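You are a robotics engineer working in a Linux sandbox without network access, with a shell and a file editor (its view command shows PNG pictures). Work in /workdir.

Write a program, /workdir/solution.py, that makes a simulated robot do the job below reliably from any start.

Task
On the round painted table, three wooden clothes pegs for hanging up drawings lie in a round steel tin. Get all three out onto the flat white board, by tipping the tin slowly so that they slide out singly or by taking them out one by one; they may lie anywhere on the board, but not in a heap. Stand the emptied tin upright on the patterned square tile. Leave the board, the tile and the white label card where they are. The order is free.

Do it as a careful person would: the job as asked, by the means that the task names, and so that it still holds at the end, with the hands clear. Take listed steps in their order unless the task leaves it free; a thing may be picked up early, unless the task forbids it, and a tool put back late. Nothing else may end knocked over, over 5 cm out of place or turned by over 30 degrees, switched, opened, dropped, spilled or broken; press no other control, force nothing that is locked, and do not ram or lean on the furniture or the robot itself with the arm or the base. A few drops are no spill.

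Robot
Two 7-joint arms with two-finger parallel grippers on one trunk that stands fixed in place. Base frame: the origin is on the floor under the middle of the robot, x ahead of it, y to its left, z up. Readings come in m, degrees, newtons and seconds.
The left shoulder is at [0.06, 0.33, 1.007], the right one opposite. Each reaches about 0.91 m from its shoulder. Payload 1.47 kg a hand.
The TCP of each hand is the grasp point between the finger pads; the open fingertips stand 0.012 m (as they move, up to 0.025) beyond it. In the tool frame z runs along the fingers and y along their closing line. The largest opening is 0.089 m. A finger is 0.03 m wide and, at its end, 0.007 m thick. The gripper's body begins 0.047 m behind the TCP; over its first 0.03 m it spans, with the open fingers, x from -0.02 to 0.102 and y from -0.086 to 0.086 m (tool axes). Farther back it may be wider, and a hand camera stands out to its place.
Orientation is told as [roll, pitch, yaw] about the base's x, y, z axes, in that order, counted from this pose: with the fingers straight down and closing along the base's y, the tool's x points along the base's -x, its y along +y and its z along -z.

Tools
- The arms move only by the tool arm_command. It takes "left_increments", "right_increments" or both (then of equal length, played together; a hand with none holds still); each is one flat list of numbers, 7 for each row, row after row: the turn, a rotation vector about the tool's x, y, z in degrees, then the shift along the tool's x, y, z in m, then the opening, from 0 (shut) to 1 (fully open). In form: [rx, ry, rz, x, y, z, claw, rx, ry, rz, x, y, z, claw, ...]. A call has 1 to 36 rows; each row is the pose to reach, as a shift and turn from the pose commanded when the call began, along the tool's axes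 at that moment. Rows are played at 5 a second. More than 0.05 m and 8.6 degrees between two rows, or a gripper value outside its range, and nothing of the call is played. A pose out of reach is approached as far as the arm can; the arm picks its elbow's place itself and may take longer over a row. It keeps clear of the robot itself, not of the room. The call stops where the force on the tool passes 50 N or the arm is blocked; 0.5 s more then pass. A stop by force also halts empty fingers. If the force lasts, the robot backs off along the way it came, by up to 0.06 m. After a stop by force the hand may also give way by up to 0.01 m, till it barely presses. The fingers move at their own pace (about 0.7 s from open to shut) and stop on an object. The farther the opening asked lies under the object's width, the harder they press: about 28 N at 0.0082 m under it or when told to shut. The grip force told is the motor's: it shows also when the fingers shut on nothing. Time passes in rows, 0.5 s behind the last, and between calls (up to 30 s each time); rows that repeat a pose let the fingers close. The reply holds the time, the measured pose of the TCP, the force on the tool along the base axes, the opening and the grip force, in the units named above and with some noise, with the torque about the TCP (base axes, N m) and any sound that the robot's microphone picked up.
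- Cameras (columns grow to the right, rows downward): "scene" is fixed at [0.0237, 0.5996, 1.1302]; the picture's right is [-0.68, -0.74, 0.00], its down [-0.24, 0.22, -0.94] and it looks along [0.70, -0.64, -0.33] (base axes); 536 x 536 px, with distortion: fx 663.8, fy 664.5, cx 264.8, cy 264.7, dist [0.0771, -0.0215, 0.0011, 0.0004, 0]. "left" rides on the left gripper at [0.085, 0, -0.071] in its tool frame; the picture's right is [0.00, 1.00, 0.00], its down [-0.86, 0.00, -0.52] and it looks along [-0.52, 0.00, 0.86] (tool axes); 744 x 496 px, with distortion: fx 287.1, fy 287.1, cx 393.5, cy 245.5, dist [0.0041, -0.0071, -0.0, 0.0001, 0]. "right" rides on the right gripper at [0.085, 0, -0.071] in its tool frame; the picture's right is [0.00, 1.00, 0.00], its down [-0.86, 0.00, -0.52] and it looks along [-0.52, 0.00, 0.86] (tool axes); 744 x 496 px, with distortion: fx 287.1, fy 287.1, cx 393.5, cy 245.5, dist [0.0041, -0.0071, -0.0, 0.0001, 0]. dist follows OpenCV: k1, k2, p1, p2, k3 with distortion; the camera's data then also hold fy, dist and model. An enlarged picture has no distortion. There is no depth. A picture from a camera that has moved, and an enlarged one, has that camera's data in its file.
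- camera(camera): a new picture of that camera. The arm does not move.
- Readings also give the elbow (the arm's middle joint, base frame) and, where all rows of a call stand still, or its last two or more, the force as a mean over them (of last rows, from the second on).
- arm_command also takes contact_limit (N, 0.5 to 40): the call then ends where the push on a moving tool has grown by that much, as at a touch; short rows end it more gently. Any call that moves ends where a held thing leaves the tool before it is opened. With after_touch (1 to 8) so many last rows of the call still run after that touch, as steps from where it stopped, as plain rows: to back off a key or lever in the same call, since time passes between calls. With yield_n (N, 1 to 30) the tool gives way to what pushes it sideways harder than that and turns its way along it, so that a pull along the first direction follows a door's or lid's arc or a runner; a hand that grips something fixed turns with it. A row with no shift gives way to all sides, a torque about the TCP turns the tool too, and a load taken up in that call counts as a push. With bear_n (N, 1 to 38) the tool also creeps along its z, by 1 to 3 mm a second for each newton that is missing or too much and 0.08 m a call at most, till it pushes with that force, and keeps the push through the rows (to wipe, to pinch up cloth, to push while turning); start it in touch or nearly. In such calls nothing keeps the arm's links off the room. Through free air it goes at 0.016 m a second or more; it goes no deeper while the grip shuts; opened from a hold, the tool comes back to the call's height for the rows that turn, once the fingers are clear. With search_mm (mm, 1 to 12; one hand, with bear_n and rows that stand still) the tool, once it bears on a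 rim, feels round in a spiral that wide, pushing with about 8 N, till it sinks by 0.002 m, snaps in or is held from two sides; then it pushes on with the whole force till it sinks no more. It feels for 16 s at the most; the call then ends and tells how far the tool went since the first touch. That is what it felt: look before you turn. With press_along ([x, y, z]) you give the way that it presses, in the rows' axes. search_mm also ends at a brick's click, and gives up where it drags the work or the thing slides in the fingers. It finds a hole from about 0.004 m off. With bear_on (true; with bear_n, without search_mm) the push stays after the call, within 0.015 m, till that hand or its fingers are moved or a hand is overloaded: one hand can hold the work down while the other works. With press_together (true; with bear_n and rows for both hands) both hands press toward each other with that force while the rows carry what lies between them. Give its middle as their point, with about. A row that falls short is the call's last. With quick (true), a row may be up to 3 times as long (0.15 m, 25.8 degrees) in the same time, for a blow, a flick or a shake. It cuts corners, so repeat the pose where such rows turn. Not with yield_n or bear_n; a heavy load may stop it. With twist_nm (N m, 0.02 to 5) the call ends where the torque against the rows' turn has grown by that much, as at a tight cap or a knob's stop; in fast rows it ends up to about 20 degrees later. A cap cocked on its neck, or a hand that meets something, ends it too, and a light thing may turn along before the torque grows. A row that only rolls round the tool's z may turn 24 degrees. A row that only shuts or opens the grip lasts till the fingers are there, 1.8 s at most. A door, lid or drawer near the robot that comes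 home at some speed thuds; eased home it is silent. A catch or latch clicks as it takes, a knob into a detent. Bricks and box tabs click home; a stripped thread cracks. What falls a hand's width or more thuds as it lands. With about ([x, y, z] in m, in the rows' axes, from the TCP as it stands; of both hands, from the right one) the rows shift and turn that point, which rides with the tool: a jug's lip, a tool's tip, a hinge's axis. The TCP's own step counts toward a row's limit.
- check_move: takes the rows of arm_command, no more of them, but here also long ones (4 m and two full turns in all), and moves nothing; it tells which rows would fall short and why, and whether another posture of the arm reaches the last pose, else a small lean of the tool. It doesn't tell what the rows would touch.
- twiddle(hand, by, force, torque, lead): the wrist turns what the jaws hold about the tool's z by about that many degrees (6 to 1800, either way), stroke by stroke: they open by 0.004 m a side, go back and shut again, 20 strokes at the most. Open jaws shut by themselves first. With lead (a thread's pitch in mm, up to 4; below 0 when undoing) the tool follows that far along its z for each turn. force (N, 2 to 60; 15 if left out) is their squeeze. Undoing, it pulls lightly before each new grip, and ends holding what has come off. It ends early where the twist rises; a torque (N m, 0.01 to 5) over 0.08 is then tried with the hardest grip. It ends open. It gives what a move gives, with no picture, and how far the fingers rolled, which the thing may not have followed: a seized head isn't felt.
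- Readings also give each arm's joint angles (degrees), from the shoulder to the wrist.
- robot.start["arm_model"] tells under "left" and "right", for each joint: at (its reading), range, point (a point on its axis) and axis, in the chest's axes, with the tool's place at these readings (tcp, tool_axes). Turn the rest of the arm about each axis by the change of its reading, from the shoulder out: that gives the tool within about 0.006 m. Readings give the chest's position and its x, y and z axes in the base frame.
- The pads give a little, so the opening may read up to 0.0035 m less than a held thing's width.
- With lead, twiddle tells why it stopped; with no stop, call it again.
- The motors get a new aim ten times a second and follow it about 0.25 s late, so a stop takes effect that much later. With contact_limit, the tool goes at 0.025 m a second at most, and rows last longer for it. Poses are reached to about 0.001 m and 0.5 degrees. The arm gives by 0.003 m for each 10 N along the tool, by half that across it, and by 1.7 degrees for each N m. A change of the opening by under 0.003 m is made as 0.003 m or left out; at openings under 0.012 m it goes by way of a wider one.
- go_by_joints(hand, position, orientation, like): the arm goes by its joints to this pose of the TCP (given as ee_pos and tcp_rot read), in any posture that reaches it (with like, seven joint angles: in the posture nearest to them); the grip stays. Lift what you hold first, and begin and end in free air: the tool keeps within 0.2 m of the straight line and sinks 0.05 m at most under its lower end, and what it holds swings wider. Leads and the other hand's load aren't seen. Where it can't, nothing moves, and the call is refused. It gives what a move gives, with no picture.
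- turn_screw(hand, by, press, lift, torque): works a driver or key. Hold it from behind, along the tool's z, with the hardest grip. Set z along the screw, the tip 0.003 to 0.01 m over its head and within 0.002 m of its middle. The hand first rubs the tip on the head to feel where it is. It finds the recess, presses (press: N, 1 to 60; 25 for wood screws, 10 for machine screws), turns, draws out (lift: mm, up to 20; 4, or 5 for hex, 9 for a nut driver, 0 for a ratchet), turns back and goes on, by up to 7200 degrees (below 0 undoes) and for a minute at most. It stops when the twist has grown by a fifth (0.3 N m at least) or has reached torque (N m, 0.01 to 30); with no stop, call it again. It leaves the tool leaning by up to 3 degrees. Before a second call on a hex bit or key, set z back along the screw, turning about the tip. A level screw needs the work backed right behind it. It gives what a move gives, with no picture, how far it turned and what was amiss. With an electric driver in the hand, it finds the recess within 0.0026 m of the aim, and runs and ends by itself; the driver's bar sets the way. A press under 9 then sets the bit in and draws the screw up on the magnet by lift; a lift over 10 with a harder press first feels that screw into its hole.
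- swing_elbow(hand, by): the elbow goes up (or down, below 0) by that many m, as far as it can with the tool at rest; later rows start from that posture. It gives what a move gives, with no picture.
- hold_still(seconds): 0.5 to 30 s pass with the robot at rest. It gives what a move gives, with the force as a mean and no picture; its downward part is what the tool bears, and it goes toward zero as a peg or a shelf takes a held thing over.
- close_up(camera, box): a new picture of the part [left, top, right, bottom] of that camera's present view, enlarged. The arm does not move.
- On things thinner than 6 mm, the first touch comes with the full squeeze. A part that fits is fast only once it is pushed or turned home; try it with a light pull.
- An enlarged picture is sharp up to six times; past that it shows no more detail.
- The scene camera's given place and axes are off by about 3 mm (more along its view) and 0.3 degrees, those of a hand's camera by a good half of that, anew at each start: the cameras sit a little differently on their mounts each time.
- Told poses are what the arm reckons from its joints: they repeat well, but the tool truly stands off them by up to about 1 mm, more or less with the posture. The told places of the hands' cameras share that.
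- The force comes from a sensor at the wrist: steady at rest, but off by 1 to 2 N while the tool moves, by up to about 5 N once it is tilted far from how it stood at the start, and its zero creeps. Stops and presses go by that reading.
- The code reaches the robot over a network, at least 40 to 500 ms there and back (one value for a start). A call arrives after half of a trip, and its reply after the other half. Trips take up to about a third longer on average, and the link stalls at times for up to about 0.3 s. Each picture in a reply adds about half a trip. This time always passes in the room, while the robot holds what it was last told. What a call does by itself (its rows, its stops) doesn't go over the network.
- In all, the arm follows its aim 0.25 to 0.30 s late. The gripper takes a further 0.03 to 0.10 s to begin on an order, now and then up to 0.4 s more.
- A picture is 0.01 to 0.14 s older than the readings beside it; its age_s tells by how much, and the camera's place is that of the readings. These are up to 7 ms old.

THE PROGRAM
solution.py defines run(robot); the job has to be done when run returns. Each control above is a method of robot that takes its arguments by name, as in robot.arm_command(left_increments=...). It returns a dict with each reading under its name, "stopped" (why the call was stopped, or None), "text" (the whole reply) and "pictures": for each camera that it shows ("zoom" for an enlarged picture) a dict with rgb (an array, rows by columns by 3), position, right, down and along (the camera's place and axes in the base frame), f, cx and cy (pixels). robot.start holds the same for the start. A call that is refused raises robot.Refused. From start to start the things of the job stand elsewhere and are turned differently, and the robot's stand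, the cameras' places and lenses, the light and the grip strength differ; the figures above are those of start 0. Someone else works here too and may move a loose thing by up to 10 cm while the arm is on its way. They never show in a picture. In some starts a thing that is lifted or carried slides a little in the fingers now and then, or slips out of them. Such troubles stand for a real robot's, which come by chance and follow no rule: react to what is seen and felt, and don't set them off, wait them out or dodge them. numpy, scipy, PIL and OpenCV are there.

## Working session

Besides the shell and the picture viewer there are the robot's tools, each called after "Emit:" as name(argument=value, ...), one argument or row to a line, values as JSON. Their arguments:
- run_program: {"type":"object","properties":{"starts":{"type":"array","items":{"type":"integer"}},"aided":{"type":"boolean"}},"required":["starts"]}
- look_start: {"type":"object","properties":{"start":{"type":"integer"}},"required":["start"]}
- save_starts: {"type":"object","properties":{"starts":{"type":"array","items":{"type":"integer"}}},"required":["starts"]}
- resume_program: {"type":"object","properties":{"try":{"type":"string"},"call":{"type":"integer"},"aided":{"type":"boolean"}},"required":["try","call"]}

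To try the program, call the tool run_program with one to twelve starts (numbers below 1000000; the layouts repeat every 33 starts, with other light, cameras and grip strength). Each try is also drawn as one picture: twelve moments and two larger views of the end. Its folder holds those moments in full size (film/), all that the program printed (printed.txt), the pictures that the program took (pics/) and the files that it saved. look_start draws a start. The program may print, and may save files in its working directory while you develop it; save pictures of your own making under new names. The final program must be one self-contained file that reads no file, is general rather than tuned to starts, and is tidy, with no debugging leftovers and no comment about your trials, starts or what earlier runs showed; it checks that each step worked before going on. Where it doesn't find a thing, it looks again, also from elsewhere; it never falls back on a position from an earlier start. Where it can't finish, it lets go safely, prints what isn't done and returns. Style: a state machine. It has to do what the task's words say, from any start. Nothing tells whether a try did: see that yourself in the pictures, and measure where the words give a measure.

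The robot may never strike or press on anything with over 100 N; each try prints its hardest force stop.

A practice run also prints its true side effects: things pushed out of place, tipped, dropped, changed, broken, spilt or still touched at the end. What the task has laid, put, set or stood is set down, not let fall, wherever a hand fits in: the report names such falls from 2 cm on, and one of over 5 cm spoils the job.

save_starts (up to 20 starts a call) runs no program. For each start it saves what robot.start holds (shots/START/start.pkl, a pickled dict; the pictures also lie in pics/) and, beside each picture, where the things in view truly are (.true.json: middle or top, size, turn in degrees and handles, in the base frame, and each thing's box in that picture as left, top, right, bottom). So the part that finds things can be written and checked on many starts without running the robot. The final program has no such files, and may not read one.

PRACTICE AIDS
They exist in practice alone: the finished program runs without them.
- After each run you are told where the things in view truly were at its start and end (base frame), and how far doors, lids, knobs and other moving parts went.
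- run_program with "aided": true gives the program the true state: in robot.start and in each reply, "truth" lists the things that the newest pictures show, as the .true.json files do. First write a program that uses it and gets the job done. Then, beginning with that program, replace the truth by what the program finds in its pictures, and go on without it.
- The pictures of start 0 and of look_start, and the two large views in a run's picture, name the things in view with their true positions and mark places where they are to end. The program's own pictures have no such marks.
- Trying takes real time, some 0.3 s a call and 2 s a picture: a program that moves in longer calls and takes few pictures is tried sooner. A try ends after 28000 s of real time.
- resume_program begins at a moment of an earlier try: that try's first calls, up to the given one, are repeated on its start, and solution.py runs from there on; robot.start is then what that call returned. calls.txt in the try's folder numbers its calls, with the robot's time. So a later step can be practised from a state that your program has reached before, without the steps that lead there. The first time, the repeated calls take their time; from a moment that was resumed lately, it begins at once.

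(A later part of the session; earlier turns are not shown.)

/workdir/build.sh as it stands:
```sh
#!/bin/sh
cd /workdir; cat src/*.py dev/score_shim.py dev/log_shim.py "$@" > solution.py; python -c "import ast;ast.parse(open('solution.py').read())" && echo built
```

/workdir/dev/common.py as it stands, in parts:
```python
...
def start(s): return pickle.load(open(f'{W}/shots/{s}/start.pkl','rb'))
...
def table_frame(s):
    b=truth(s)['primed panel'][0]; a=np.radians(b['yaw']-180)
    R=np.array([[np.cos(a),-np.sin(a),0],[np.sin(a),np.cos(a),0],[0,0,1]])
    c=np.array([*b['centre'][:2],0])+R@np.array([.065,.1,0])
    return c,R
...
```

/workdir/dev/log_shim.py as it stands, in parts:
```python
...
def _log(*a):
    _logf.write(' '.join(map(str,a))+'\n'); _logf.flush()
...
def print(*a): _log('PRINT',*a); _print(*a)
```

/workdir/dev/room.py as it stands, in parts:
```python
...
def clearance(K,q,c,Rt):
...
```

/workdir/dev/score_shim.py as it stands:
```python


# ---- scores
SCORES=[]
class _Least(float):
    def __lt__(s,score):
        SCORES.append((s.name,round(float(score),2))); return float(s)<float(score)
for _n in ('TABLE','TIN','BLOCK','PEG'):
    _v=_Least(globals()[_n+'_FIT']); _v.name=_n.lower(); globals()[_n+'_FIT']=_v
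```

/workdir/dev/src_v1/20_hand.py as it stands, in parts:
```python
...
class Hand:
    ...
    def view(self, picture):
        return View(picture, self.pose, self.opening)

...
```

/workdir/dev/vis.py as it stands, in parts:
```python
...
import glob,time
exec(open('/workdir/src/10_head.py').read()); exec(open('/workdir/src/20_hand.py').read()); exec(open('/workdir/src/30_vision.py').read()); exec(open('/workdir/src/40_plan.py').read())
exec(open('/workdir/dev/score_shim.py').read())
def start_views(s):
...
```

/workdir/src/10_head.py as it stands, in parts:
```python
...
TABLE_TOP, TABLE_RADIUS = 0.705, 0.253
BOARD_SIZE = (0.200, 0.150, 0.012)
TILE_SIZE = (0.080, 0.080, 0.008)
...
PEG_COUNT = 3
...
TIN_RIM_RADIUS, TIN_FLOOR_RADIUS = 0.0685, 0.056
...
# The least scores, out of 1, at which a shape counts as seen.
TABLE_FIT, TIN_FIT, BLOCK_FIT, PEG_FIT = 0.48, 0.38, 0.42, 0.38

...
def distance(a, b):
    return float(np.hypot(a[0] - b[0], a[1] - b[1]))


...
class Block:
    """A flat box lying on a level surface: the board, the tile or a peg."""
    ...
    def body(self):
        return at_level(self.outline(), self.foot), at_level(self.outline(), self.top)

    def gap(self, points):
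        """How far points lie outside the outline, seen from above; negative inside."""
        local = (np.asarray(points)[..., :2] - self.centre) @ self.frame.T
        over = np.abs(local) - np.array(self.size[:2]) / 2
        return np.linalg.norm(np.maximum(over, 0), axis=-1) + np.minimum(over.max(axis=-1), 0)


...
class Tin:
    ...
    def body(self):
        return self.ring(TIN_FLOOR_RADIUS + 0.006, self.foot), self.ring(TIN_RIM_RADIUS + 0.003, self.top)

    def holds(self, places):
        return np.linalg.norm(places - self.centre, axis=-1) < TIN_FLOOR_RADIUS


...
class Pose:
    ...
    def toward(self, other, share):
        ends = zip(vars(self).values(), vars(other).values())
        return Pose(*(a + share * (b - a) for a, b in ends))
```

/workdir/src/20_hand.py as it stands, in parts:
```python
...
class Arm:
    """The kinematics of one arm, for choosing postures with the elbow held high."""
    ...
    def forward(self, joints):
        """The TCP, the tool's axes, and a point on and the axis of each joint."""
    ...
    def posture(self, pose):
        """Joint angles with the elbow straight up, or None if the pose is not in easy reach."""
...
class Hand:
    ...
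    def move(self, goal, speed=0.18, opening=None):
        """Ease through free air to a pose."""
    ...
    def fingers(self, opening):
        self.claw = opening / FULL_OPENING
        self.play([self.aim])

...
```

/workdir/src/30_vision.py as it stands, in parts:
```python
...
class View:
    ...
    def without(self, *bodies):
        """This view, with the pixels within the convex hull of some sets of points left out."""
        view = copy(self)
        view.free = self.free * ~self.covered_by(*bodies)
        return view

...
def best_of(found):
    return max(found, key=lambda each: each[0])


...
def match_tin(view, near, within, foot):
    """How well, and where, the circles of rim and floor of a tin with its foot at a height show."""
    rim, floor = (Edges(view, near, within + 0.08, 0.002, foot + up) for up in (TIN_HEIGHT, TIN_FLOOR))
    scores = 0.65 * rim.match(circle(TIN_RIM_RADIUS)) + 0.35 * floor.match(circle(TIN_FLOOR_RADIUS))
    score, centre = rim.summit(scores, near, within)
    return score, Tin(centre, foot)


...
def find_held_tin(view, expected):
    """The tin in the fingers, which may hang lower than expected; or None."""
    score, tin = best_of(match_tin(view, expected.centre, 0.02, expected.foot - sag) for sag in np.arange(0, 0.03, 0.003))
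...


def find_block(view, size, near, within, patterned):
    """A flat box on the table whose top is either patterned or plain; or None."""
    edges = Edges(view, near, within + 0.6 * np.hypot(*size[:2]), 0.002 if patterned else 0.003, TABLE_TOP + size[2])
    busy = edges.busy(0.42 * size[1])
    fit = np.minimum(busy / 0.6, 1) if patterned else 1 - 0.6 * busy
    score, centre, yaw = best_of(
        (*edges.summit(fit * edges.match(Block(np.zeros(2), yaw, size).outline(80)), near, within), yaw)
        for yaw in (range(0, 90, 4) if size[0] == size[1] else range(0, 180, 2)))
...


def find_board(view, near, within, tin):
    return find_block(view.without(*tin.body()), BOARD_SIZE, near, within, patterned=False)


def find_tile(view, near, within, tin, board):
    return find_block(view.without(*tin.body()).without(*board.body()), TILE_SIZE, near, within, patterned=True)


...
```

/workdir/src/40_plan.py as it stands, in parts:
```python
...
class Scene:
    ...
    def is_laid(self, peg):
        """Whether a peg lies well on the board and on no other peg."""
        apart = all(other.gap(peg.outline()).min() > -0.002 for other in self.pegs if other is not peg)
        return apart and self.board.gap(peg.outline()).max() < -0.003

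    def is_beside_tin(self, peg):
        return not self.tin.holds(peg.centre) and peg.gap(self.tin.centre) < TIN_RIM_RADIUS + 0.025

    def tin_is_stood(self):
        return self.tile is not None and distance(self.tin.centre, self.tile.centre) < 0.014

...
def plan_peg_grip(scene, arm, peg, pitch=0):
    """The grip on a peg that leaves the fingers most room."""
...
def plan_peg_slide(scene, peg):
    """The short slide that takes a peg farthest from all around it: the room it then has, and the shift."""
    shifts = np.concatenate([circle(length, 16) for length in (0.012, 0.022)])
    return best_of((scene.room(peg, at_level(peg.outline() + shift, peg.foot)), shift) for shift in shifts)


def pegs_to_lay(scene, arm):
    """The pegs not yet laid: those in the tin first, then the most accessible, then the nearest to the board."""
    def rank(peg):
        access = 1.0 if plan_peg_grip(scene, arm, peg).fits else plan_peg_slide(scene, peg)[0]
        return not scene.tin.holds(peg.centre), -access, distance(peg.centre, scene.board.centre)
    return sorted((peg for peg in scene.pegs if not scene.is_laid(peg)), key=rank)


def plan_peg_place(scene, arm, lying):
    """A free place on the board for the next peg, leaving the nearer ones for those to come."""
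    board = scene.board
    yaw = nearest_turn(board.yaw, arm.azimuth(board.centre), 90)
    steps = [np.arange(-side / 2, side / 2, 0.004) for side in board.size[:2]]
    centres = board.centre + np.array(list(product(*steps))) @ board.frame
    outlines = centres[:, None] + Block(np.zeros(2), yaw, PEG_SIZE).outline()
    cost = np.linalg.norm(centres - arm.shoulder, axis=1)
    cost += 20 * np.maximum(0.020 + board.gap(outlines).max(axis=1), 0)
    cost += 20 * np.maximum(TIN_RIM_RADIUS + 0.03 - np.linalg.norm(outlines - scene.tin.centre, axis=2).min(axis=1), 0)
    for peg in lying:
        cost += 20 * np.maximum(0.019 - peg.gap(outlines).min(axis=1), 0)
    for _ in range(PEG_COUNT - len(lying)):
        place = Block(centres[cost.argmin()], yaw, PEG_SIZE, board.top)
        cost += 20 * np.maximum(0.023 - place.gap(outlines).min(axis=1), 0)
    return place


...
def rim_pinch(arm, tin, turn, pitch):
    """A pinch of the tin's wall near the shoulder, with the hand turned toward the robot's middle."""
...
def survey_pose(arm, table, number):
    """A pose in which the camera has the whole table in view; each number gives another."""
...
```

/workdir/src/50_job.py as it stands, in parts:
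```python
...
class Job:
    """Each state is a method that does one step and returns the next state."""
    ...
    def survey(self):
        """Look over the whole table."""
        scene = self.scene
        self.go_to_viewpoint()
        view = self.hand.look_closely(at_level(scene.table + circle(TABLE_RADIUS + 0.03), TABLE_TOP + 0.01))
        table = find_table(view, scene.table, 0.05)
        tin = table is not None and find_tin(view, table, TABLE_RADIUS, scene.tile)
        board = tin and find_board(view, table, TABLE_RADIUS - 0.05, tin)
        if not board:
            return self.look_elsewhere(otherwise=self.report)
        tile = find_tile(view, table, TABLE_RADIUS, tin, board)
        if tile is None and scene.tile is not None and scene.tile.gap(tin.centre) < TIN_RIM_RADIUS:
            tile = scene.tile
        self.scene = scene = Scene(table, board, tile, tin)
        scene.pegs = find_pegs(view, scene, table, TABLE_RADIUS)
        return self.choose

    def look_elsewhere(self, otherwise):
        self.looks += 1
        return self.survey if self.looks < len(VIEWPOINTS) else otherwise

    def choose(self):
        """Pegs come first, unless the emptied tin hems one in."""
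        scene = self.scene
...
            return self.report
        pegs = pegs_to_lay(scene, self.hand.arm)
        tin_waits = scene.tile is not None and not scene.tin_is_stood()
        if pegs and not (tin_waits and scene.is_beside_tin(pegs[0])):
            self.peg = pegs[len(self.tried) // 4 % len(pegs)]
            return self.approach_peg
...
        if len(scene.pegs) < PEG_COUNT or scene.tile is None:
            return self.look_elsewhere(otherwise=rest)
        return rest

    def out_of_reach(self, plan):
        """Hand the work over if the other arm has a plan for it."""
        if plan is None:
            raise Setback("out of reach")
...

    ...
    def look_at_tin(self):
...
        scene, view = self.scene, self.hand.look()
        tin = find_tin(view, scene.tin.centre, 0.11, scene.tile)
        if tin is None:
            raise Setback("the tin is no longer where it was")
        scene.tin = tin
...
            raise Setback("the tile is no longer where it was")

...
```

```bash
cd /workdir && python - <<'E'
p='src/10_head.py'; s=open(p).read()
s=s.replace("TABLE_FIT, TIN_FIT, BLOCK_FIT, PEG_FIT = 0.48, 0.38, 0.42, 0.38","TABLE_FIT, BOARD_FIT, TILE_FIT, TIN_FIT, HELD_TIN_FIT, PEG_FIT = 0.48, 0.42, 0.56, 0.3, 0.42, 0.38")
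open(p,'w').write(s)
p='src/30_vision.py'; s=open(p).read()
s=s.replace("""    score, tin = best_of(match_tin(view, expected.centre, 0.02, expected.foot - sag) for sag in np.arange(0, 0.03, 0.003))
    return tin if score > TIN_FIT else None""","""    feet = expected.foot - np.arange(-0.006, 0.03, 0.003)
    score, tin = best_of(match_tin(view, expected.centre, 0.02, foot) for foot in feet)
    return tin if score > HELD_TIN_FIT else None""")
s=s.replace('''def find_block(view, size, near, within, patterned):
    """A flat box on the table whose top is either patterned or plain; or None."""''','''def match_block(view, size, near, within, patterned):
    """How well, and where, a flat box shows whose top is either patterned or plain."""''')
s=s.replace("    return Block(centre, yaw, size) if score > BLOCK_FIT else None","    return score, Block(centre, yaw, size)")
s=s.replace("""    return find_block(view.without(*tin.body()), BOARD_SIZE, near, within, patterned=False)""","""    score, board = match_block(view.without(*tin.body()), BOARD_SIZE, near, within, patterned=False)
    return board if score > BOARD_FIT else None""")
s=s.replace("""    return find_block(view.without(*tin.body()).without(*board.body()), TILE_SIZE, near, within, patterned=True)""","""    score, tile = match_block(view.without(*tin.body()).without(*board.body()), TILE_SIZE, near, within, patterned=True)
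    return tile if score > TILE_FIT else None


def follow_tile(view, tile, tin, board):
    \"\"\"The tile where it shows near its last place; else, as when the tin covers it, that last place.\"\"\"
    covered = tile.gap(tin.centre) < TIN_FLOOR_RADIUS
    return tile if covered else find_tile(view, tile.centre, 0.11, tin, board) or tile""")
open(p,'w').write(s)
p='src/50_job.py'; s=open(p).read()
s=s.replace("""        tile = find_tile(view, table, TABLE_RADIUS, tin, board)
        if tile is None and scene.tile is not None and scene.tile.gap(tin.centre) < TIN_RIM_RADIUS:
            tile = scene.tile
""","""        if scene.tile is None:
            tile = find_tile(view, table, TABLE_RADIUS, tin, board)
        else:
            tile = follow_tile(view, scene.tile, tin, board)
""")
s=s.replace("""        tile = find_tile(view, scene.tile.centre, 0.11, tin, scene.board)
        if tile is not None and distance(tile.centre, scene.tile.centre) > 0.015:
""","""        if distance(follow_tile(view, scene.tile, tin, scene.board).centre, scene.tile.centre) > 0.015:
""")
s=s.replace('''"""Find the tin again from close by, and the tile too if it was moved."""''','''"""Find the tin again from close by, and see that the tile is still in its place."""''')
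a=s.index("    def choose(self):"); b=s.index("    def out_of_reach")
s=s[:a]+'''    def choose(self):
        """First the pegs in the tin, then the tin, and last any peg that has strayed."""
        scene = self.scene
        if self.attempts >= self.MOST_ATTEMPTS or self.misses >= self.MOST_MISSES:
            return self.report
        pegs = [peg for peg in scene.pegs if not scene.is_laid(peg)]
        inside = [peg for peg in pegs if scene.tin.holds(peg.centre)]
        tin_waits = scene.tile is not None and not scene.tin_is_stood()
        if inside or (pegs and not tin_waits):
            pegs = easiest_first(scene, self.hand.arm, inside or pegs)
            self.peg = pegs[len(self.tried) // 4 % len(pegs)]
            return self.approach_peg
        rest = self.approach_tin if tin_waits else self.report
        if len(scene.pegs) < PEG_COUNT or scene.tile is None:
            return self.look_elsewhere(otherwise=rest)
        return rest

'''+s[b:]
open(p,'w').write(s)
p='src/40_plan.py'; s=open(p).read()
a=s.index("    def is_beside_tin"); b=s.index("    def tin_is_stood"); s=s[:a]+s[b:]
a=s.index("def pegs_to_lay"); b=s.index("def plan_peg_place")
s=s[:a]+'''def easiest_first(scene, arm, pegs):
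    """Pegs that can be gripped, the nearest to the board first; then those that can best be slid free."""
    def rank(peg):
        access = 1.0 if plan_peg_grip(scene, arm, peg).fits else plan_peg_slide(scene, peg)[0]
        return -access, distance(peg.centre, scene.board.centre)
    return sorted(pegs, key=rank)


'''+s[b:]
open(p,'w').write(s)
p='dev/score_shim.py'; s=open(p).read()
s=s.replace("('TABLE','TIN','BLOCK','PEG')","('TABLE','TIN','BOARD','TILE','HELD_TIN','PEG')")
open(p,'w').write(s)
E
cd dev && cat > t_room.py <<'E'
from vis import *
from room import clearance
class K:
    def __init__(s,arm): s.a=arm
    def fk(s,q): return s.a.forward(np.array(q,float))
for s in range(33):
    st=start(s); c,R=table_frame(s); arm=Arm(st,'right' if s==12 else 'left'); o=[]
    for n in range(4):
        q=arm.posture(survey_pose(arm,c[:2],n)); o.append(None if q is None else (clearance(K(arm),q,c,R)[0],int(q[1])))
    other=Arm(st,'left' if s==12 else 'right'); o2=[]
    for n in range(4):
        q=other.posture(survey_pose(other,c[:2],n)); o2.append(None if q is None else clearance(K(other),q,c,R)[0])
    print(s,o,o2)
E
python t_room.py
```

```text
0 [(0.195, -16), (0.275, -12), (0.147, -14), (0.205, -21)] [0.408, 0.315, 0.449, 0.35]
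1 [(0.202, -15), (0.248, -17), (0.159, -14), (0.182, -27)] [0.377, 0.287, 0.418, 0.344]
2 [(0.196, -16), (0.275, -12), (0.147, -14), (0.205, -21)] [0.407, 0.315, 0.449, 0.35]
3 [(0.226, -22), (0.253, -29), (0.189, -13), (0.205, -29)] [0.393, 0.315, 0.432, 0.369]
4 [(0.221, -15), (0.269, -21), (0.175, -14), (0.205, -28)] [0.4, 0.306, 0.439, 0.36]
5 [(0.207, -15), (0.215, -21), (0.158, -14), (0.148, -28)] [0.359, 0.281, 0.396, 0.316]
6 [(0.196, -16), (0.275, -12), (0.147, -14), (0.205, -21)] [0.408, 0.315, 0.449, 0.35]
7 [(0.221, -15), (0.269, -21), (0.175, -14), (0.205, -28)] [0.4, 0.306, 0.439, 0.36]
8 [(0.202, -15), (0.248, -17), (0.159, -14), (0.182, -27)] [0.377, 0.287, 0.418, 0.344]
9 [(0.226, -22), (0.253, -29), (0.189, -13), (0.205, -29)] [0.393, 0.315, 0.432, 0.369]
10 [(0.202, -15), (0.248, -17), (0.159, -14), (0.182, -27)] [0.377, 0.287, 0.418, 0.344]
11 [(0.22, -17), (0.234, -26), (0.175, -14), (0.176, -29)] [0.372, 0.299, 0.412, 0.341]
12 [(0.353, -31), (0.257, -27), (0.383, -24), (0.283, -29)] [0.219, 0.308, 0.159, 0.26]
13 [(0.221, -15), (0.269, -21), (0.175, -14), (0.205, -28)] [0.4, 0.306, 0.439, 0.36]
14 [(0.181, -16), (0.229, -12), (0.143, -14), (0.163, -21)] [0.357, 0.271, 0.399, 0.322]
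15 [(0.22, -17), (0.234, -26), (0.175, -14), (0.176, -29)] [0.372, 0.299, 0.412, 0.341]
16 [(0.181, -16), (0.229, -12), (0.143, -14), (0.163, -21)] [0.357, 0.271, 0.399, 0.322]
17 [(0.22, -17), (0.234, -26), (0.175, -14), (0.176, -29)] [0.372, 0.299, 0.412, 0.341]
18 [(0.22, -17), (0.234, -26), (0.174, -14), (0.176, -29)] [0.372, 0.299, 0.412, 0.341]
19 [(0.181, -16), (0.229, -12), (0.143, -14), (0.163, -21)] [0.357, 0.271, 0.399, 0.322]
20 [(0.221, -15), (0.269, -21), (0.175, -14), (0.205, -28)] [0.4, 0.306, 0.439, 0.36]
21 [(0.221, -15), (0.269, -21), (0.175, -14), (0.205, -28)] [0.4, 0.306, 0.439, 0.36]
22 [(0.202, -15), (0.248, -17), (0.159, -14), (0.182, -27)] [0.377, 0.287, 0.418, 0.344]
23 [(0.221, -15), (0.269, -21), (0.175, -14), (0.205, -28)] [0.4, 0.306, 0.439, 0.36]
24 [(0.221, -15), (0.269, -21), (0.175, -14), (0.205, -28)] [0.4, 0.306, 0.439, 0.36]
25 [(0.162, -31), (0.162, -26), (0.162, -26), (0.162, -28)] [0.399, 0.31, 0.446, 0.337]
26 [(0.22, -17), (0.234, -26), (0.175, -14), (0.176, -29)] [0.372, 0.299, 0.412, 0.341]
27 [(0.202, -15), (0.248, -17), (0.159, -14), (0.182, -26)] [0.377, 0.287, 0.418, 0.344]
28 [(0.221, -15), (0.269, -21), (0.175, -14), (0.205, -28)] [0.4, 0.306, 0.439, 0.36]
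29 [(0.176, -16), (0.255, -12), (0.13, -14), (0.19, -17)] [0.386, 0.288, 0.425, 0.334]
30 [(0.196, -16), (0.275, -12), (0.147, -14), (0.205, -21)] [0.408, 0.315, 0.449, 0.35]
31 [(0.196, -16), (0.275, -12), (0.147, -14), (0.205, -21)] [0.408, 0.315, 0.449, 0.35]
32 [(0.202, -15), (0.248, -17), (0.159, -14), (0.182, -26)] [0.377, 0.287, 0.418, 0.344]
```

```bash
cd /workdir && cat > dev/sab_tin.py <<'E'


# ---- practice tin drops, and a start with the farther hand
import random,zlib
_rng=random.Random(); _sab={'marks':None}
_carry=Job.carry_tin
def carry_tin(self):
    hand=self.hand
    if _sab['marks'] is None:
        _rng.seed(zlib.crc32(np.array(self.robot.start['pictures']['left']['rgb']).tobytes()))
        _sab['marks']=[_rng.uniform(.08,.125),_rng.uniform(.025,.07)]
    goal=rim_pinch(hand.arm,Tin(self.scene.tile.centre,self.TIN_CARRIED),*self.pinch_style); left=distance(hand.aim.tip,goal.tip)
    if _sab['marks'] and left<_sab['marks'][0]+.025:
        m=_sab['marks'].pop(0)
        if left>m: hand.move(hand.aim.toward(goal,1-m/left),speed=.06)
        _log('SABOTAGE tin',round(m,3)); hand.fingers(.022); hand.fingers(0.0)
    return _carry(self)
Job.carry_tin=carry_tin
_ready=Job.get_ready
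def get_ready(self):
    state=_ready(self)
    if zlib.crc32(np.array(self.robot.start['pictures']['left']['rgb']).tobytes())%2 and state==self.take_over and abs(self.scene.table[1])<.2:
        _log('SABOTAGE hand'); return self.change_hands
    return state
Job.get_ready=get_ready
E
./build.sh dev/sab_tin.py
```

```text
built
```

Emit:
run_program(
  starts=[29,6,7,8,9,10,14,5],
  aided=true,
)

```text
start 29: the program ran to its end; ended at 194 s after 124 calls; force stops 0; side effects: none; picture: runs/012_start29/film.png
truly, at the start (base frame, m): clothes peg middle [0.69, 0.136, 0.714], turned -7.0 degrees; primed panel middle [0.67, -0.09, 0.711], turned 180.0 degrees; clothes peg middle [0.687, 0.11, 0.714], turned -7.0 degrees; clothes peg middle [0.693, 0.162, 0.714], turned -7.0 degrees; ultrasonic bath middle [0.69, 0.136, 0.73], turned -7.0 degrees; painted tile middle [0.861, 0.069, 0.709], turned -136.0 degrees; decorated bottle middle [0.58, 0.52, 1.087], turned -140.0 degrees
truly, at the end (base frame, m): clothes peg middle [0.624, -0.079, 0.722], turned 0.0 degrees; primed panel middle [0.67, -0.09, 0.711], turned 180.0 degrees; clothes peg middle [0.621, -0.116, 0.722], turned 0.0 degrees; clothes peg middle [0.621, -0.042, 0.722], turned -1.0 degrees; ultrasonic bath middle [0.859, 0.064, 0.738], turned -13.0 degrees
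carry_tin: the tin has slid down
carry_tin: the tin has slid down
Done.

start 6: the program ran to its end; ended at 243 s after 136 calls; force stops 0; side effects: none; picture: runs/012_start6/film.png
truly, at the start (base frame, m): clothes peg middle [0.622, 0.166, 0.714], turned -157.0 degrees; primed panel middle [0.67, -0.04, 0.711], turned 180.0 degrees; clothes peg middle [0.612, 0.19, 0.714], turned -157.0 degrees; clothes peg middle [0.632, 0.142, 0.714], turned -157.0 degrees; ultrasonic bath middle [0.622, 0.166, 0.73], turned -157.0 degrees; painted tile middle [0.848, 0.181, 0.709], turned -5.0 degrees; decorated bottle middle [0.58, 0.57, 1.087], turned -140.0 degrees
truly, at the end (base frame, m): clothes peg middle [0.627, -0.028, 0.722], turned 180.0 degrees; primed panel middle [0.67, -0.04, 0.711], turned 180.0 degrees; clothes peg middle [0.628, 0.01, 0.722], turned -180.0 degrees; clothes peg middle [0.628, -0.063, 0.722], turned 180.0 degrees; ultrasonic bath middle [0.849, 0.182, 0.738], turned -154.0 degrees; decorated bottle middle [0.58, 0.57, 1.087], turned -140.0 degrees
pick_peg: the fingers did not shut on one peg
carry_tin: the tin has slid down
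carry_tin: the tin has slid down
Done.

start 7: the program ran to its end; ended at 292 s after 150 calls; force stops 0; side effects: none; picture: runs/012_start7/film.png
truly, at the start (base frame, m): clothes peg middle [0.632, 0.204, 0.714], turned -179.0 degrees; primed panel middle [0.62, -0.04, 0.711], turned 180.0 degrees; clothes peg middle [0.631, 0.23, 0.714], turned -179.0 degrees; clothes peg middle [0.633, 0.178, 0.714], turned -179.0 degrees; ultrasonic bath middle [0.632, 0.204, 0.73], turned -179.0 degrees; painted tile middle [0.811, 0.137, 0.709], turned 35.0 degrees; decorated bottle middle [0.53, 0.57, 1.087], turned -140.0 degrees
truly, at the end (base frame, m): clothes peg middle [0.582, -0.052, 0.722], turned 179.0 degrees; primed panel middle [0.62, -0.04, 0.711], turned 180.0 degrees; clothes peg middle [0.579, -0.086, 0.722], turned 180.0 degrees; clothes peg middle [0.585, -0.018, 0.722], turned -180.0 degrees; ultrasonic bath middle [0.815, 0.139, 0.738], turned 179.0 degrees; painted tile middle [0.811, 0.137, 0.709], turned 35.0 degrees; decorated bottle middle [0.53, 0.57, 1.087], turned -140.0 degrees
truly, parts that move: near radiator valve turns from 0 (shut) to 180 (open) degrees: 0 at the start, 0 to 0 on the way, 0 at the end
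carry_tin: the tin has slid down
pick_tin: the fingers did not shut on the tin's wall
carry_tin: the tin has slid down
Done.

start 8: the program ran to its end; ended at 207 s after 120 calls; force stops 0; side effects: none; picture: runs/012_start8/film.png
truly, at the start (base frame, m): clothes peg middle [0.58, 0.1, 0.714], turned -180.0 degrees; primed panel middle [0.62, -0.09, 0.711], turned -180.0 degrees; clothes peg middle [0.58, 0.126, 0.714], turned -180.0 degrees; clothes peg middle [0.58, 0.074, 0.714], turned -180.0 degrees; ultrasonic bath middle [0.58, 0.1, 0.73], turned -180.0 degrees; painted tile middle [0.758, 0.075, 0.709], turned 96.0 degrees; decorated bottle middle [0.53, 0.52, 1.087], turned -140.0 degrees
truly, at the end (base frame, m): clothes peg middle [0.578, -0.103, 0.722], turned 180.0 degrees; primed panel middle [0.62, -0.09, 0.711], turned 180.0 degrees; clothes peg middle [0.58, -0.138, 0.722], turned 180.0 degrees; clothes peg middle [0.578, -0.067, 0.722], turned 180.0 degrees; ultrasonic bath middle [0.758, 0.076, 0.738], turned 174.0 degrees; painted tile middle [0.758, 0.075, 0.709], turned 96.0 degrees; decorated bottle middle [0.53, 0.52, 1.087], turned -140.0 degrees
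carry_tin: the tin has slid down
carry_tin: the tin has slid down
Done.

start 9: the program ran to its end; ended at 202 s after 126 calls; force stops 0; side effects: none; picture: runs/012_start9/film.png
truly, at the start (base frame, m): clothes peg middle [0.497, 0.156, 0.714], turned -176.0 degrees; primed panel middle [0.57, -0.04, 0.711], turned 180.0 degrees; clothes peg middle [0.495, 0.182, 0.714], turned -176.0 degrees; clothes peg middle [0.499, 0.13, 0.714], turned -176.0 degrees; ultrasonic bath middle [0.497, 0.156, 0.73], turned -176.0 degrees; painted tile middle [0.717, 0.193, 0.709], turned -79.0 degrees; exhibit label middle [0.79, 0.03, 0.724], turned 180.0 degrees
truly, at the end (base frame, m): clothes peg middle [0.53, -0.029, 0.722], turned -180.0 degrees; primed panel middle [0.57, -0.04, 0.711], turned 180.0 degrees; clothes peg middle [0.531, 0.009, 0.722], turned -180.0 degrees; clothes peg middle [0.528, -0.065, 0.722], turned -180.0 degrees; ultrasonic bath middle [0.717, 0.193, 0.738], turned -158.0 degrees; decorated bottle middle [0.48, 0.57, 1.087], turned -140.0 degrees
carry_tin: the tin has slid down
carry_tin: the tin has slid down
Done.

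start 10: the program ran to its end; ended at 248 s after 150 calls; force stops 0; side effects: none; picture: runs/012_start10/film.png
truly, at the start (base frame, m): clothes peg middle [0.56, 0.08, 0.714], turned 172.0 degrees; primed panel middle [0.62, -0.09, 0.711], turned 180.0 degrees; clothes peg middle [0.564, 0.106, 0.714], turned 172.0 degrees; clothes peg middle [0.557, 0.054, 0.714], turned 172.0 degrees; ultrasonic bath middle [0.56, 0.08, 0.73], turned 172.0 degrees; painted tile middle [0.776, 0.148, 0.709], turned -166.0 degrees; decorated bottle middle [0.53, 0.52, 1.087], turned -140.0 degrees
truly, at the end (base frame, m): clothes peg middle [0.578, -0.105, 0.722], turned -180.0 degrees; primed panel middle [0.62, -0.09, 0.711], turned 180.0 degrees; clothes peg middle [0.58, -0.14, 0.722], turned 180.0 degrees; clothes peg middle [0.578, -0.069, 0.722], turned -180.0 degrees; ultrasonic bath middle [0.779, 0.16, 0.738], turned 159.0 degrees; painted tile middle [0.776, 0.147, 0.709], turned -166.0 degrees; decorated bottle middle [0.53, 0.52, 1.087], turned -140.0 degrees
carry_tin: the tin has slid down
pick_tin: the fingers did not shut on the tin's wall
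carry_tin: the tin has slid down
Done.

start 14: the program ran to its end; ended at 245 s after 123 calls; force stops 0; side effects: none; picture: runs/012_start14/film.png
truly, at the start (base frame, m): clothes peg middle [0.608, 0.072, 0.714], turned -5.0 degrees; primed panel middle [0.62, -0.14, 0.711], turned 180.0 degrees; clothes peg middle [0.606, 0.046, 0.714], turned -5.0 degrees; clothes peg middle [0.61, 0.098, 0.714], turned -5.0 degrees; ultrasonic bath middle [0.608, 0.072, 0.73], turned -5.0 degrees; painted tile middle [0.798, 0.127, 0.709], turned -180.0 degrees; decorated bottle middle [0.53, 0.47, 1.087], turned -140.0 degrees; exhibit label middle [0.84, -0.07, 0.724], turned 180.0 degrees
truly, at the end (base frame, m): clothes peg middle [0.572, -0.128, 0.722], turned 0.0 degrees; primed panel middle [0.62, -0.14, 0.711], turned 180.0 degrees; clothes peg middle [0.571, -0.164, 0.722], turned 0.0 degrees; clothes peg middle [0.57, -0.091, 0.722], turned 0.0 degrees; ultrasonic bath middle [0.797, 0.125, 0.738], turned -4.0 degrees; decorated bottle middle [0.53, 0.47, 1.087], turned -140.0 degrees
carry_tin: the tin has slid down
carry_tin: the tin has slid down
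Done.

start 5: the program ran to its end; ended at 226 s after 121 calls; force stops 0; side effects: none; picture: runs/012_start5/film.png
truly, at the start (base frame, m): clothes peg middle [0.549, 0.113, 0.714], turned 0.0 degrees; primed panel middle [0.57, -0.14, 0.711], turned -180.0 degrees; clothes peg middle [0.549, 0.087, 0.714], turned 0.0 degrees; clothes peg middle [0.549, 0.139, 0.714], turned 0.0 degrees; ultrasonic bath middle [0.549, 0.113, 0.73], turned 0.0 degrees; painted tile middle [0.703, 0.006, 0.709], turned 3.0 degrees; decorated bottle middle [0.48, 0.47, 1.087], turned -140.0 degrees
truly, at the end (base frame, m): clothes peg middle [0.529, -0.155, 0.722], turned -1.0 degrees; primed panel middle [0.57, -0.14, 0.711], turned 180.0 degrees; clothes peg middle [0.524, -0.118, 0.722], turned 0.0 degrees; clothes peg middle [0.528, -0.189, 0.722], turned 0.0 degrees; ultrasonic bath middle [0.705, 0.004, 0.738], turned -12.0 degrees; painted tile middle [0.703, 0.006, 0.709], turned 3.0 degrees; decorated bottle middle [0.48, 0.47, 1.087], turned -140.0 degrees; seashell lamp base with its shade middle [0.635, 0.55, 1.167], turned -180.0 degrees
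carry_tin: the tin has slid down
carry_tin: the tin has slid down
Done.
```

```bash
cd /workdir && wc -l src/*.py && cat src/10_head.py src/20_hand.py
```

```text
  178 src/10_head.py
  160 src/20_hand.py
  254 src/30_vision.py
  159 src/40_plan.py
  279 src/50_job.py
 1030 total
"""Take three clothes pegs out of a tin, lay them on a board, stand the tin on a tile.

One hand does the work. It surveys the table from above, picks the next job from what it
sees, looks again from close by before each grip, and returns to the survey after every
job, so that whatever slipped or was moved is found and done again.
Lengths are in metres, angles in degrees, places in the base frame.
"""
from copy import copy
from dataclasses import dataclass, replace
from itertools import chain, product

import cv2
import numpy as np
from scipy import ndimage, optimize
from scipy.spatial.transform import Rotation

# The things of the job.
TABLE_TOP, TABLE_RADIUS = 0.705, 0.253
BOARD_SIZE = (0.200, 0.150, 0.012)
TILE_SIZE = (0.080, 0.080, 0.008)
PEG_SIZE = (0.072, 0.012, 0.010)
PEG_COUNT = 3
TIN_HEIGHT, TIN_FLOOR, TIN_WALL = 0.050, 0.004, 0.003
TIN_RIM_RADIUS, TIN_FLOOR_RADIUS = 0.0685, 0.056
TIN_FLARE = 8.5
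PINCH_DEPTH = 0.025

# The hand.
FULL_OPENING = 0.089
TIP_AHEAD = 0.026
FINGER_WIDTH = 0.030
FINGER_PROFILE = ((0.0, 0.007), (0.010, 0.007), (0.022, 0.011), (0.034, 0.013),
                  (0.046, 0.019), (0.058, 0.032))
CAMERA_IN_TOOL = np.array([0.085, 0.0, -0.071])
TOOL_AT_ZERO = np.diag([-1.0, 1.0, -1.0])
TOOL_AHEAD = np.diag([1.0, -1.0, -1.0])
ROW_TIME, MOST_ROWS, ROW_TURN = 0.2, 36, 8.0
UP = np.array([0.0, 0.0, 1.0])

# Where the camera surveys from: how far aside of, short of and above the table's middle.
VIEWPOINTS = ((0.0, 0.12, 0.50), (0.12, 0.18, 0.46), (-0.06, 0.04, 0.48), (0.07, 0.24, 0.42))
# The least scores, out of 1, at which a shape counts as seen.
TABLE_FIT, BOARD_FIT, TILE_FIT, TIN_FIT, HELD_TIN_FIT, PEG_FIT = 0.48, 0.42, 0.56, 0.3, 0.42, 0.38


# ---------------------------------------------------------------- geometry

def unit(angle):
    return np.array([np.cos(np.radians(angle)), np.sin(np.radians(angle))])


def bearing(vector):
    return float(np.degrees(np.arctan2(vector[1], vector[0])))


def nearest_turn(angle, to, period=360.0):
    """The angle, changed by whole periods to lie nearest to another."""
    return to + (angle - to + period / 2) % period - period / 2


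def distance(a, b):
    return float(np.hypot(a[0] - b[0], a[1] - b[1]))


def circle(radius, count=240):
    return radius * unit(np.arange(count) * 360 / count).T


def grid(centre, reach, step):
    steps = step * np.arange(-round(reach / step), round(reach / step) + 1)
    return centre + np.stack(np.meshgrid(steps, steps), axis=-1)


def at_level(places, height):
    return np.concatenate([places, np.broadcast_to(height, places.shape[:-1])[..., None]], axis=-1)


@dataclass(eq=False)
class Block:
    """A flat box lying on a level surface: the board, the tile or a peg."""
    centre: np.ndarray
    yaw: float
    size: tuple
    foot: float = TABLE_TOP

    @property
    def top(self):
        return self.foot + self.size[2]

    @property
    def frame(self):
        return np.array([unit(self.yaw), unit(self.yaw + 90)])

    def grown(self, margin):
        return replace(self, size=(self.size[0] + 2 * margin, self.size[1] + 2 * margin, self.size[2]))

    def outline(self, per_side=8):
        corners = np.array([[1, 1], [-1, 1], [-1, -1], [1, -1], [1, 1]]) * self.size[:2] / 2
        sides = [np.linspace(a, b, per_side, endpoint=False) for a, b in zip(corners, corners[1:])]
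        return self.centre + np.concatenate(sides) @ self.frame

    def body(self):
        return at_level(self.outline(), self.foot), at_level(self.outline(), self.top)

    def gap(self, points):
        """How far points lie outside the outline, seen from above; negative inside."""
        local = (np.asarray(points)[..., :2] - self.centre) @ self.frame.T
        over = np.abs(local) - np.array(self.size[:2]) / 2
        return np.linalg.norm(np.maximum(over, 0), axis=-1) + np.minimum(over.max(axis=-1), 0)


@dataclass(eq=False)
class Tin:
    centre: np.ndarray
    foot: float = TABLE_TOP

    @property
    def top(self):
        return self.foot + TIN_HEIGHT

    @property
    def floor(self):
        return self.foot + TIN_FLOOR

    def radius(self, height):
        """The radius of the middle of the wall at a height."""
        return TIN_RIM_RADIUS - (self.top - height) * np.tan(np.radians(TIN_FLARE))

    def ring(self, radius, height):
        return at_level(self.centre + circle(radius), height)

    def body(self):
        return self.ring(TIN_FLOOR_RADIUS + 0.006, self.foot), self.ring(TIN_RIM_RADIUS + 0.003, self.top)

    def holds(self, places):
        return np.linalg.norm(places - self.centre, axis=-1) < TIN_FLOOR_RADIUS


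@dataclass(eq=False)
class Pose:
    """The place of the shut fingertips and the attitude of the hand.

    The camera's side of the hand points along heading. Pitch leans the fingers that way,
    roll leans them to the left of it.
    """
    tip: np.ndarray
    heading: float
    pitch: float = 0.0
    roll: float = 0.0

    @property
    def axes(self):
        lean = Rotation.from_euler("XY", [self.roll, self.pitch], degrees=True).as_matrix()
        return Rotation.from_euler("z", self.heading, degrees=True).as_matrix() @ TOOL_AHEAD @ lean

    @property
    def tcp(self):
        return self.tip - TIP_AHEAD * self.axes[:, 2]

    @classmethod
    def of_tool(cls, tcp, axes, heading_near):
        turn, roll, pitch = Rotation.from_matrix(TOOL_AHEAD @ axes).as_euler("ZXY", degrees=True)
        return cls(tcp + TIP_AHEAD * axes[:, 2], nearest_turn(-turn, heading_near), pitch, roll)

    def at_height(self, height):
        return replace(self, tip=np.array([*self.tip[:2], height]))

    def shifted(self, shift):
        return replace(self, tip=self.tip + np.pad(shift, (0, 3 - len(shift))))

    def carries(self, point, other):
        """Where a point that rides with the hand comes to, seen from above, in another pose."""
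        turn = other.heading - self.heading
        return other.tip[:2] + (point - self.tip[:2]) @ np.array([unit(turn), unit(turn + 90)])

    def toward(self, other, share):
        ends = zip(vars(self).values(), vars(other).values())
        return Pose(*(a + share * (b - a) for a, b in ends))


# ---------------------------------------------------------------- arm and hand

class Setback(Exception):
    """A step did not work out; the hand gets clear and the table is surveyed anew."""


class Arm:
    """The kinematics of one arm, for choosing postures with the elbow held high."""
    LEAST_BEND, JOINT_MARGIN = 47.0, 8.0

    def __init__(self, start, side):
        model = start["arm_model"][side]
        chest, origin = np.array(start["chest axes"]).T, np.array(start["chest position"])
        self.rest = np.array(model["at"])
        self.limits = np.array(model["range"])
        self.points = np.array(model["point"]) @ chest.T + origin
        self.hinges = np.array(model["axis"]) @ chest.T
        self.hinges /= np.linalg.norm(self.hinges, axis=1, keepdims=True)
        self.tcp = chest @ model["tcp"] + origin
        self.tool = Rotation.from_matrix(chest @ np.array(model["tool_axes"]).T).as_matrix()
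        self.shoulder = self.points[0, :2]
        self.swing_sign = np.sign(self.hinges[0, 2])
        self.inward = -np.sign(self.shoulder[1])

    def azimuth(self, point):
        return bearing(point[:2] - self.shoulder)

    def forward(self, joints):
        """The TCP, the tool's axes, and a point on and the axis of each joint."""
        turns = Rotation.from_rotvec(self.hinges * (joints - self.rest)[:, None], degrees=True)
        axes, shift, points, hinges = np.eye(3), np.zeros(3), [], []
        for turn, point, hinge in zip(turns.as_matrix(), self.points, self.hinges):
            points.append(axes @ point + shift)
            hinges.append(axes @ hinge)
            shift, axes = shift + axes @ (point - turn @ point), axes @ turn
        return axes @ self.tcp + shift, axes @ self.tool, np.array(points), np.array(hinges)

    def posture(self, pose):
        """Joint angles with the elbow straight up, or None if the pose is not in easy reach."""
        azimuth, goal, goal_axes = self.azimuth(pose.tip), pose.tcp, pose.axes
        joints = np.array([azimuth, 30, 0, 100, 0, 50, azimuth - pose.heading], float)
        joints[[0, 6]] *= self.swing_sign
        free = [0, 1, 3, 4, 5, 6]
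        for _ in range(40):
            tcp, axes, points, hinges = self.forward(joints)
            miss = np.r_[goal - tcp, 0.3 * Rotation.from_matrix(goal_axes @ axes.T).as_rotvec()]
            if np.linalg.norm(miss) < 3e-4:
                margin = np.minimum(joints - self.limits[:, 0], self.limits[:, 1] - joints).min()
                easy = margin > self.JOINT_MARGIN and joints[3] > self.LEAST_BEND
                return joints if easy else None
            jacobian = np.c_[np.cross(hinges, tcp - points), 0.3 * hinges][free].T
            step = np.degrees(jacobian.T @ np.linalg.solve(jacobian @ jacobian.T + 1e-4 * np.eye(6), miss))
            joints[free] += step * min(1.0, 20 / np.abs(step).max())
        return None

    def reaches(self, *poses):
        return all(self.posture(pose) is not None for pose in poses)


class Hand:
    """Moves one hand and keeps its latest readings."""

    def __init__(self, robot, side):
        self.robot, self.side = robot, side
        self.arm = Arm(robot.start, side)
        self.claw = 1.0
        self.note(robot.start)
        self.aim = self.pose

    def note(self, reply):
        self.reply = reply
        tcp = np.array(reply[f"{self.side}_ee_pos"], float)
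        turn = Rotation.from_euler("xyz", reply[f"{self.side}_tcp_rot"], degrees=True)
        self.pose = Pose.of_tool(tcp, turn.as_matrix() @ TOOL_AT_ZERO, self.arm.azimuth(tcp))
        self.joints = np.array(reply[f"{self.side}_joint angles"], float)
        self.opening = float(reply[f"{self.side}_gripper_width"])

    def is_near(self, pose):
        return distance(self.aim.tip, pose.tip) < 0.02 and abs(self.aim.heading - pose.heading) < 15

    def play(self, poses, **options):
        """Go through poses, one a row; tells why the robot stopped, or None."""
        for first in range(0, len(poses), MOST_ROWS):
            part = poses[first:first + MOST_ROWS]
            tcp, axes, rows = self.aim.tcp, self.aim.axes, []
            for pose in part:
                turn = Rotation.from_matrix(axes.T @ pose.axes).as_rotvec(degrees=True)
                rows += [*turn, *(axes.T @ (pose.tcp - tcp)), self.claw]
            self.note(self.robot.arm_command(**{f"{self.side}_increments": list(map(float, rows))}, **options))
            if self.reply["stopped"]:
                self.aim = self.pose
                return self.reply["stopped"]
            self.aim = part[-1]
        return None

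    def move(self, goal, speed=0.18, opening=None):
        """Ease through free air to a pose."""
        if opening is not None:
            self.claw = opening / FULL_OPENING
        start = self.aim
        turn = abs(goal.heading - start.heading) + abs(goal.pitch - start.pitch) + abs(goal.roll - start.roll)
        way = np.linalg.norm(goal.tip - start.tip)
        count = int(np.ceil(1.5 * max(way / (speed * ROW_TIME), turn / ROW_TURN, 0.5)))
        shares = np.arange(1, count + 1) / count
        stopped = self.play([start.toward(goal, s * s * (3 - 2 * s)) for s in shares])
        if stopped or distance(self.pose.tip, goal.tip) > 0.008:
            raise Setback(stopped or "the arm fell short")

    def lower(self, height, slow_from, push):
        """Sink straight down, slowly from a height on; tells whether the hand touched."""
        start = self.aim.tip[2]
        slow_from = min(slow_from, start)
        heights = np.r_[np.arange(start - 0.005, slow_from, -0.005), np.arange(slow_from, height, -0.0015), height]
        return bool(self.play([self.aim.at_height(h) for h in heights], contact_limit=push))

    def fingers(self, opening):
        self.claw = opening / FULL_OPENING
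        self.play([self.aim])

    @property
    def holding(self):
        return self.claw == 0 and self.opening > 0.002

    def set_down(self, expected):
        """Lower what is held until it rests, about at an expected height of the fingertips."""
        touched = self.lower(expected - 0.02, expected + 0.006, push=2.5)
        if touched and self.pose.tip[2] > expected + 0.004:
            self.lower(expected - 0.02, self.aim.tip[2], push=4)

    def let_go(self, rise_to):
        """Open a little and rise straight up."""
        if self.claw == 0:
            self.fingers(min(self.opening + 0.016, FULL_OPENING))
        self.move(self.aim.at_height(rise_to))

    def swing(self, joints):
        """Go through free air to a posture, joint by joint."""
        tcp, axes, _, _ = self.arm.forward(np.array(joints, float))
        angles = Rotation.from_matrix(axes @ TOOL_AT_ZERO).as_euler("xyz", degrees=True)
        self.note(self.robot.go_by_joints(hand=self.side, position=tcp.tolist(), orientation=angles.tolist(),
                                          like=list(map(float, joints))))
        if self.reply["stopped"]:
            self.aim = self.pose
            raise Setback(self.reply["stopped"])
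        self.aim = Pose.of_tool(tcp, axes, self.pose.heading)

    def load(self):
        """The weight that hangs on the tool, up to the sensor's zero."""
        self.note(self.robot.hold_still(seconds=0.5))
        return -self.reply[f"{self.side}_mean force"][2]

    def look(self):
        return View(self.robot.camera(camera=self.side)["pictures"][self.side], self.pose, self.opening)

    def look_closely(self, points):
        """An enlarged view of the part of the picture that shows some points."""
        box = self.look().box_around(points)
        return View(self.robot.close_up(camera=self.side, box=box)["pictures"]["zoom"], self.pose, self.opening)
```

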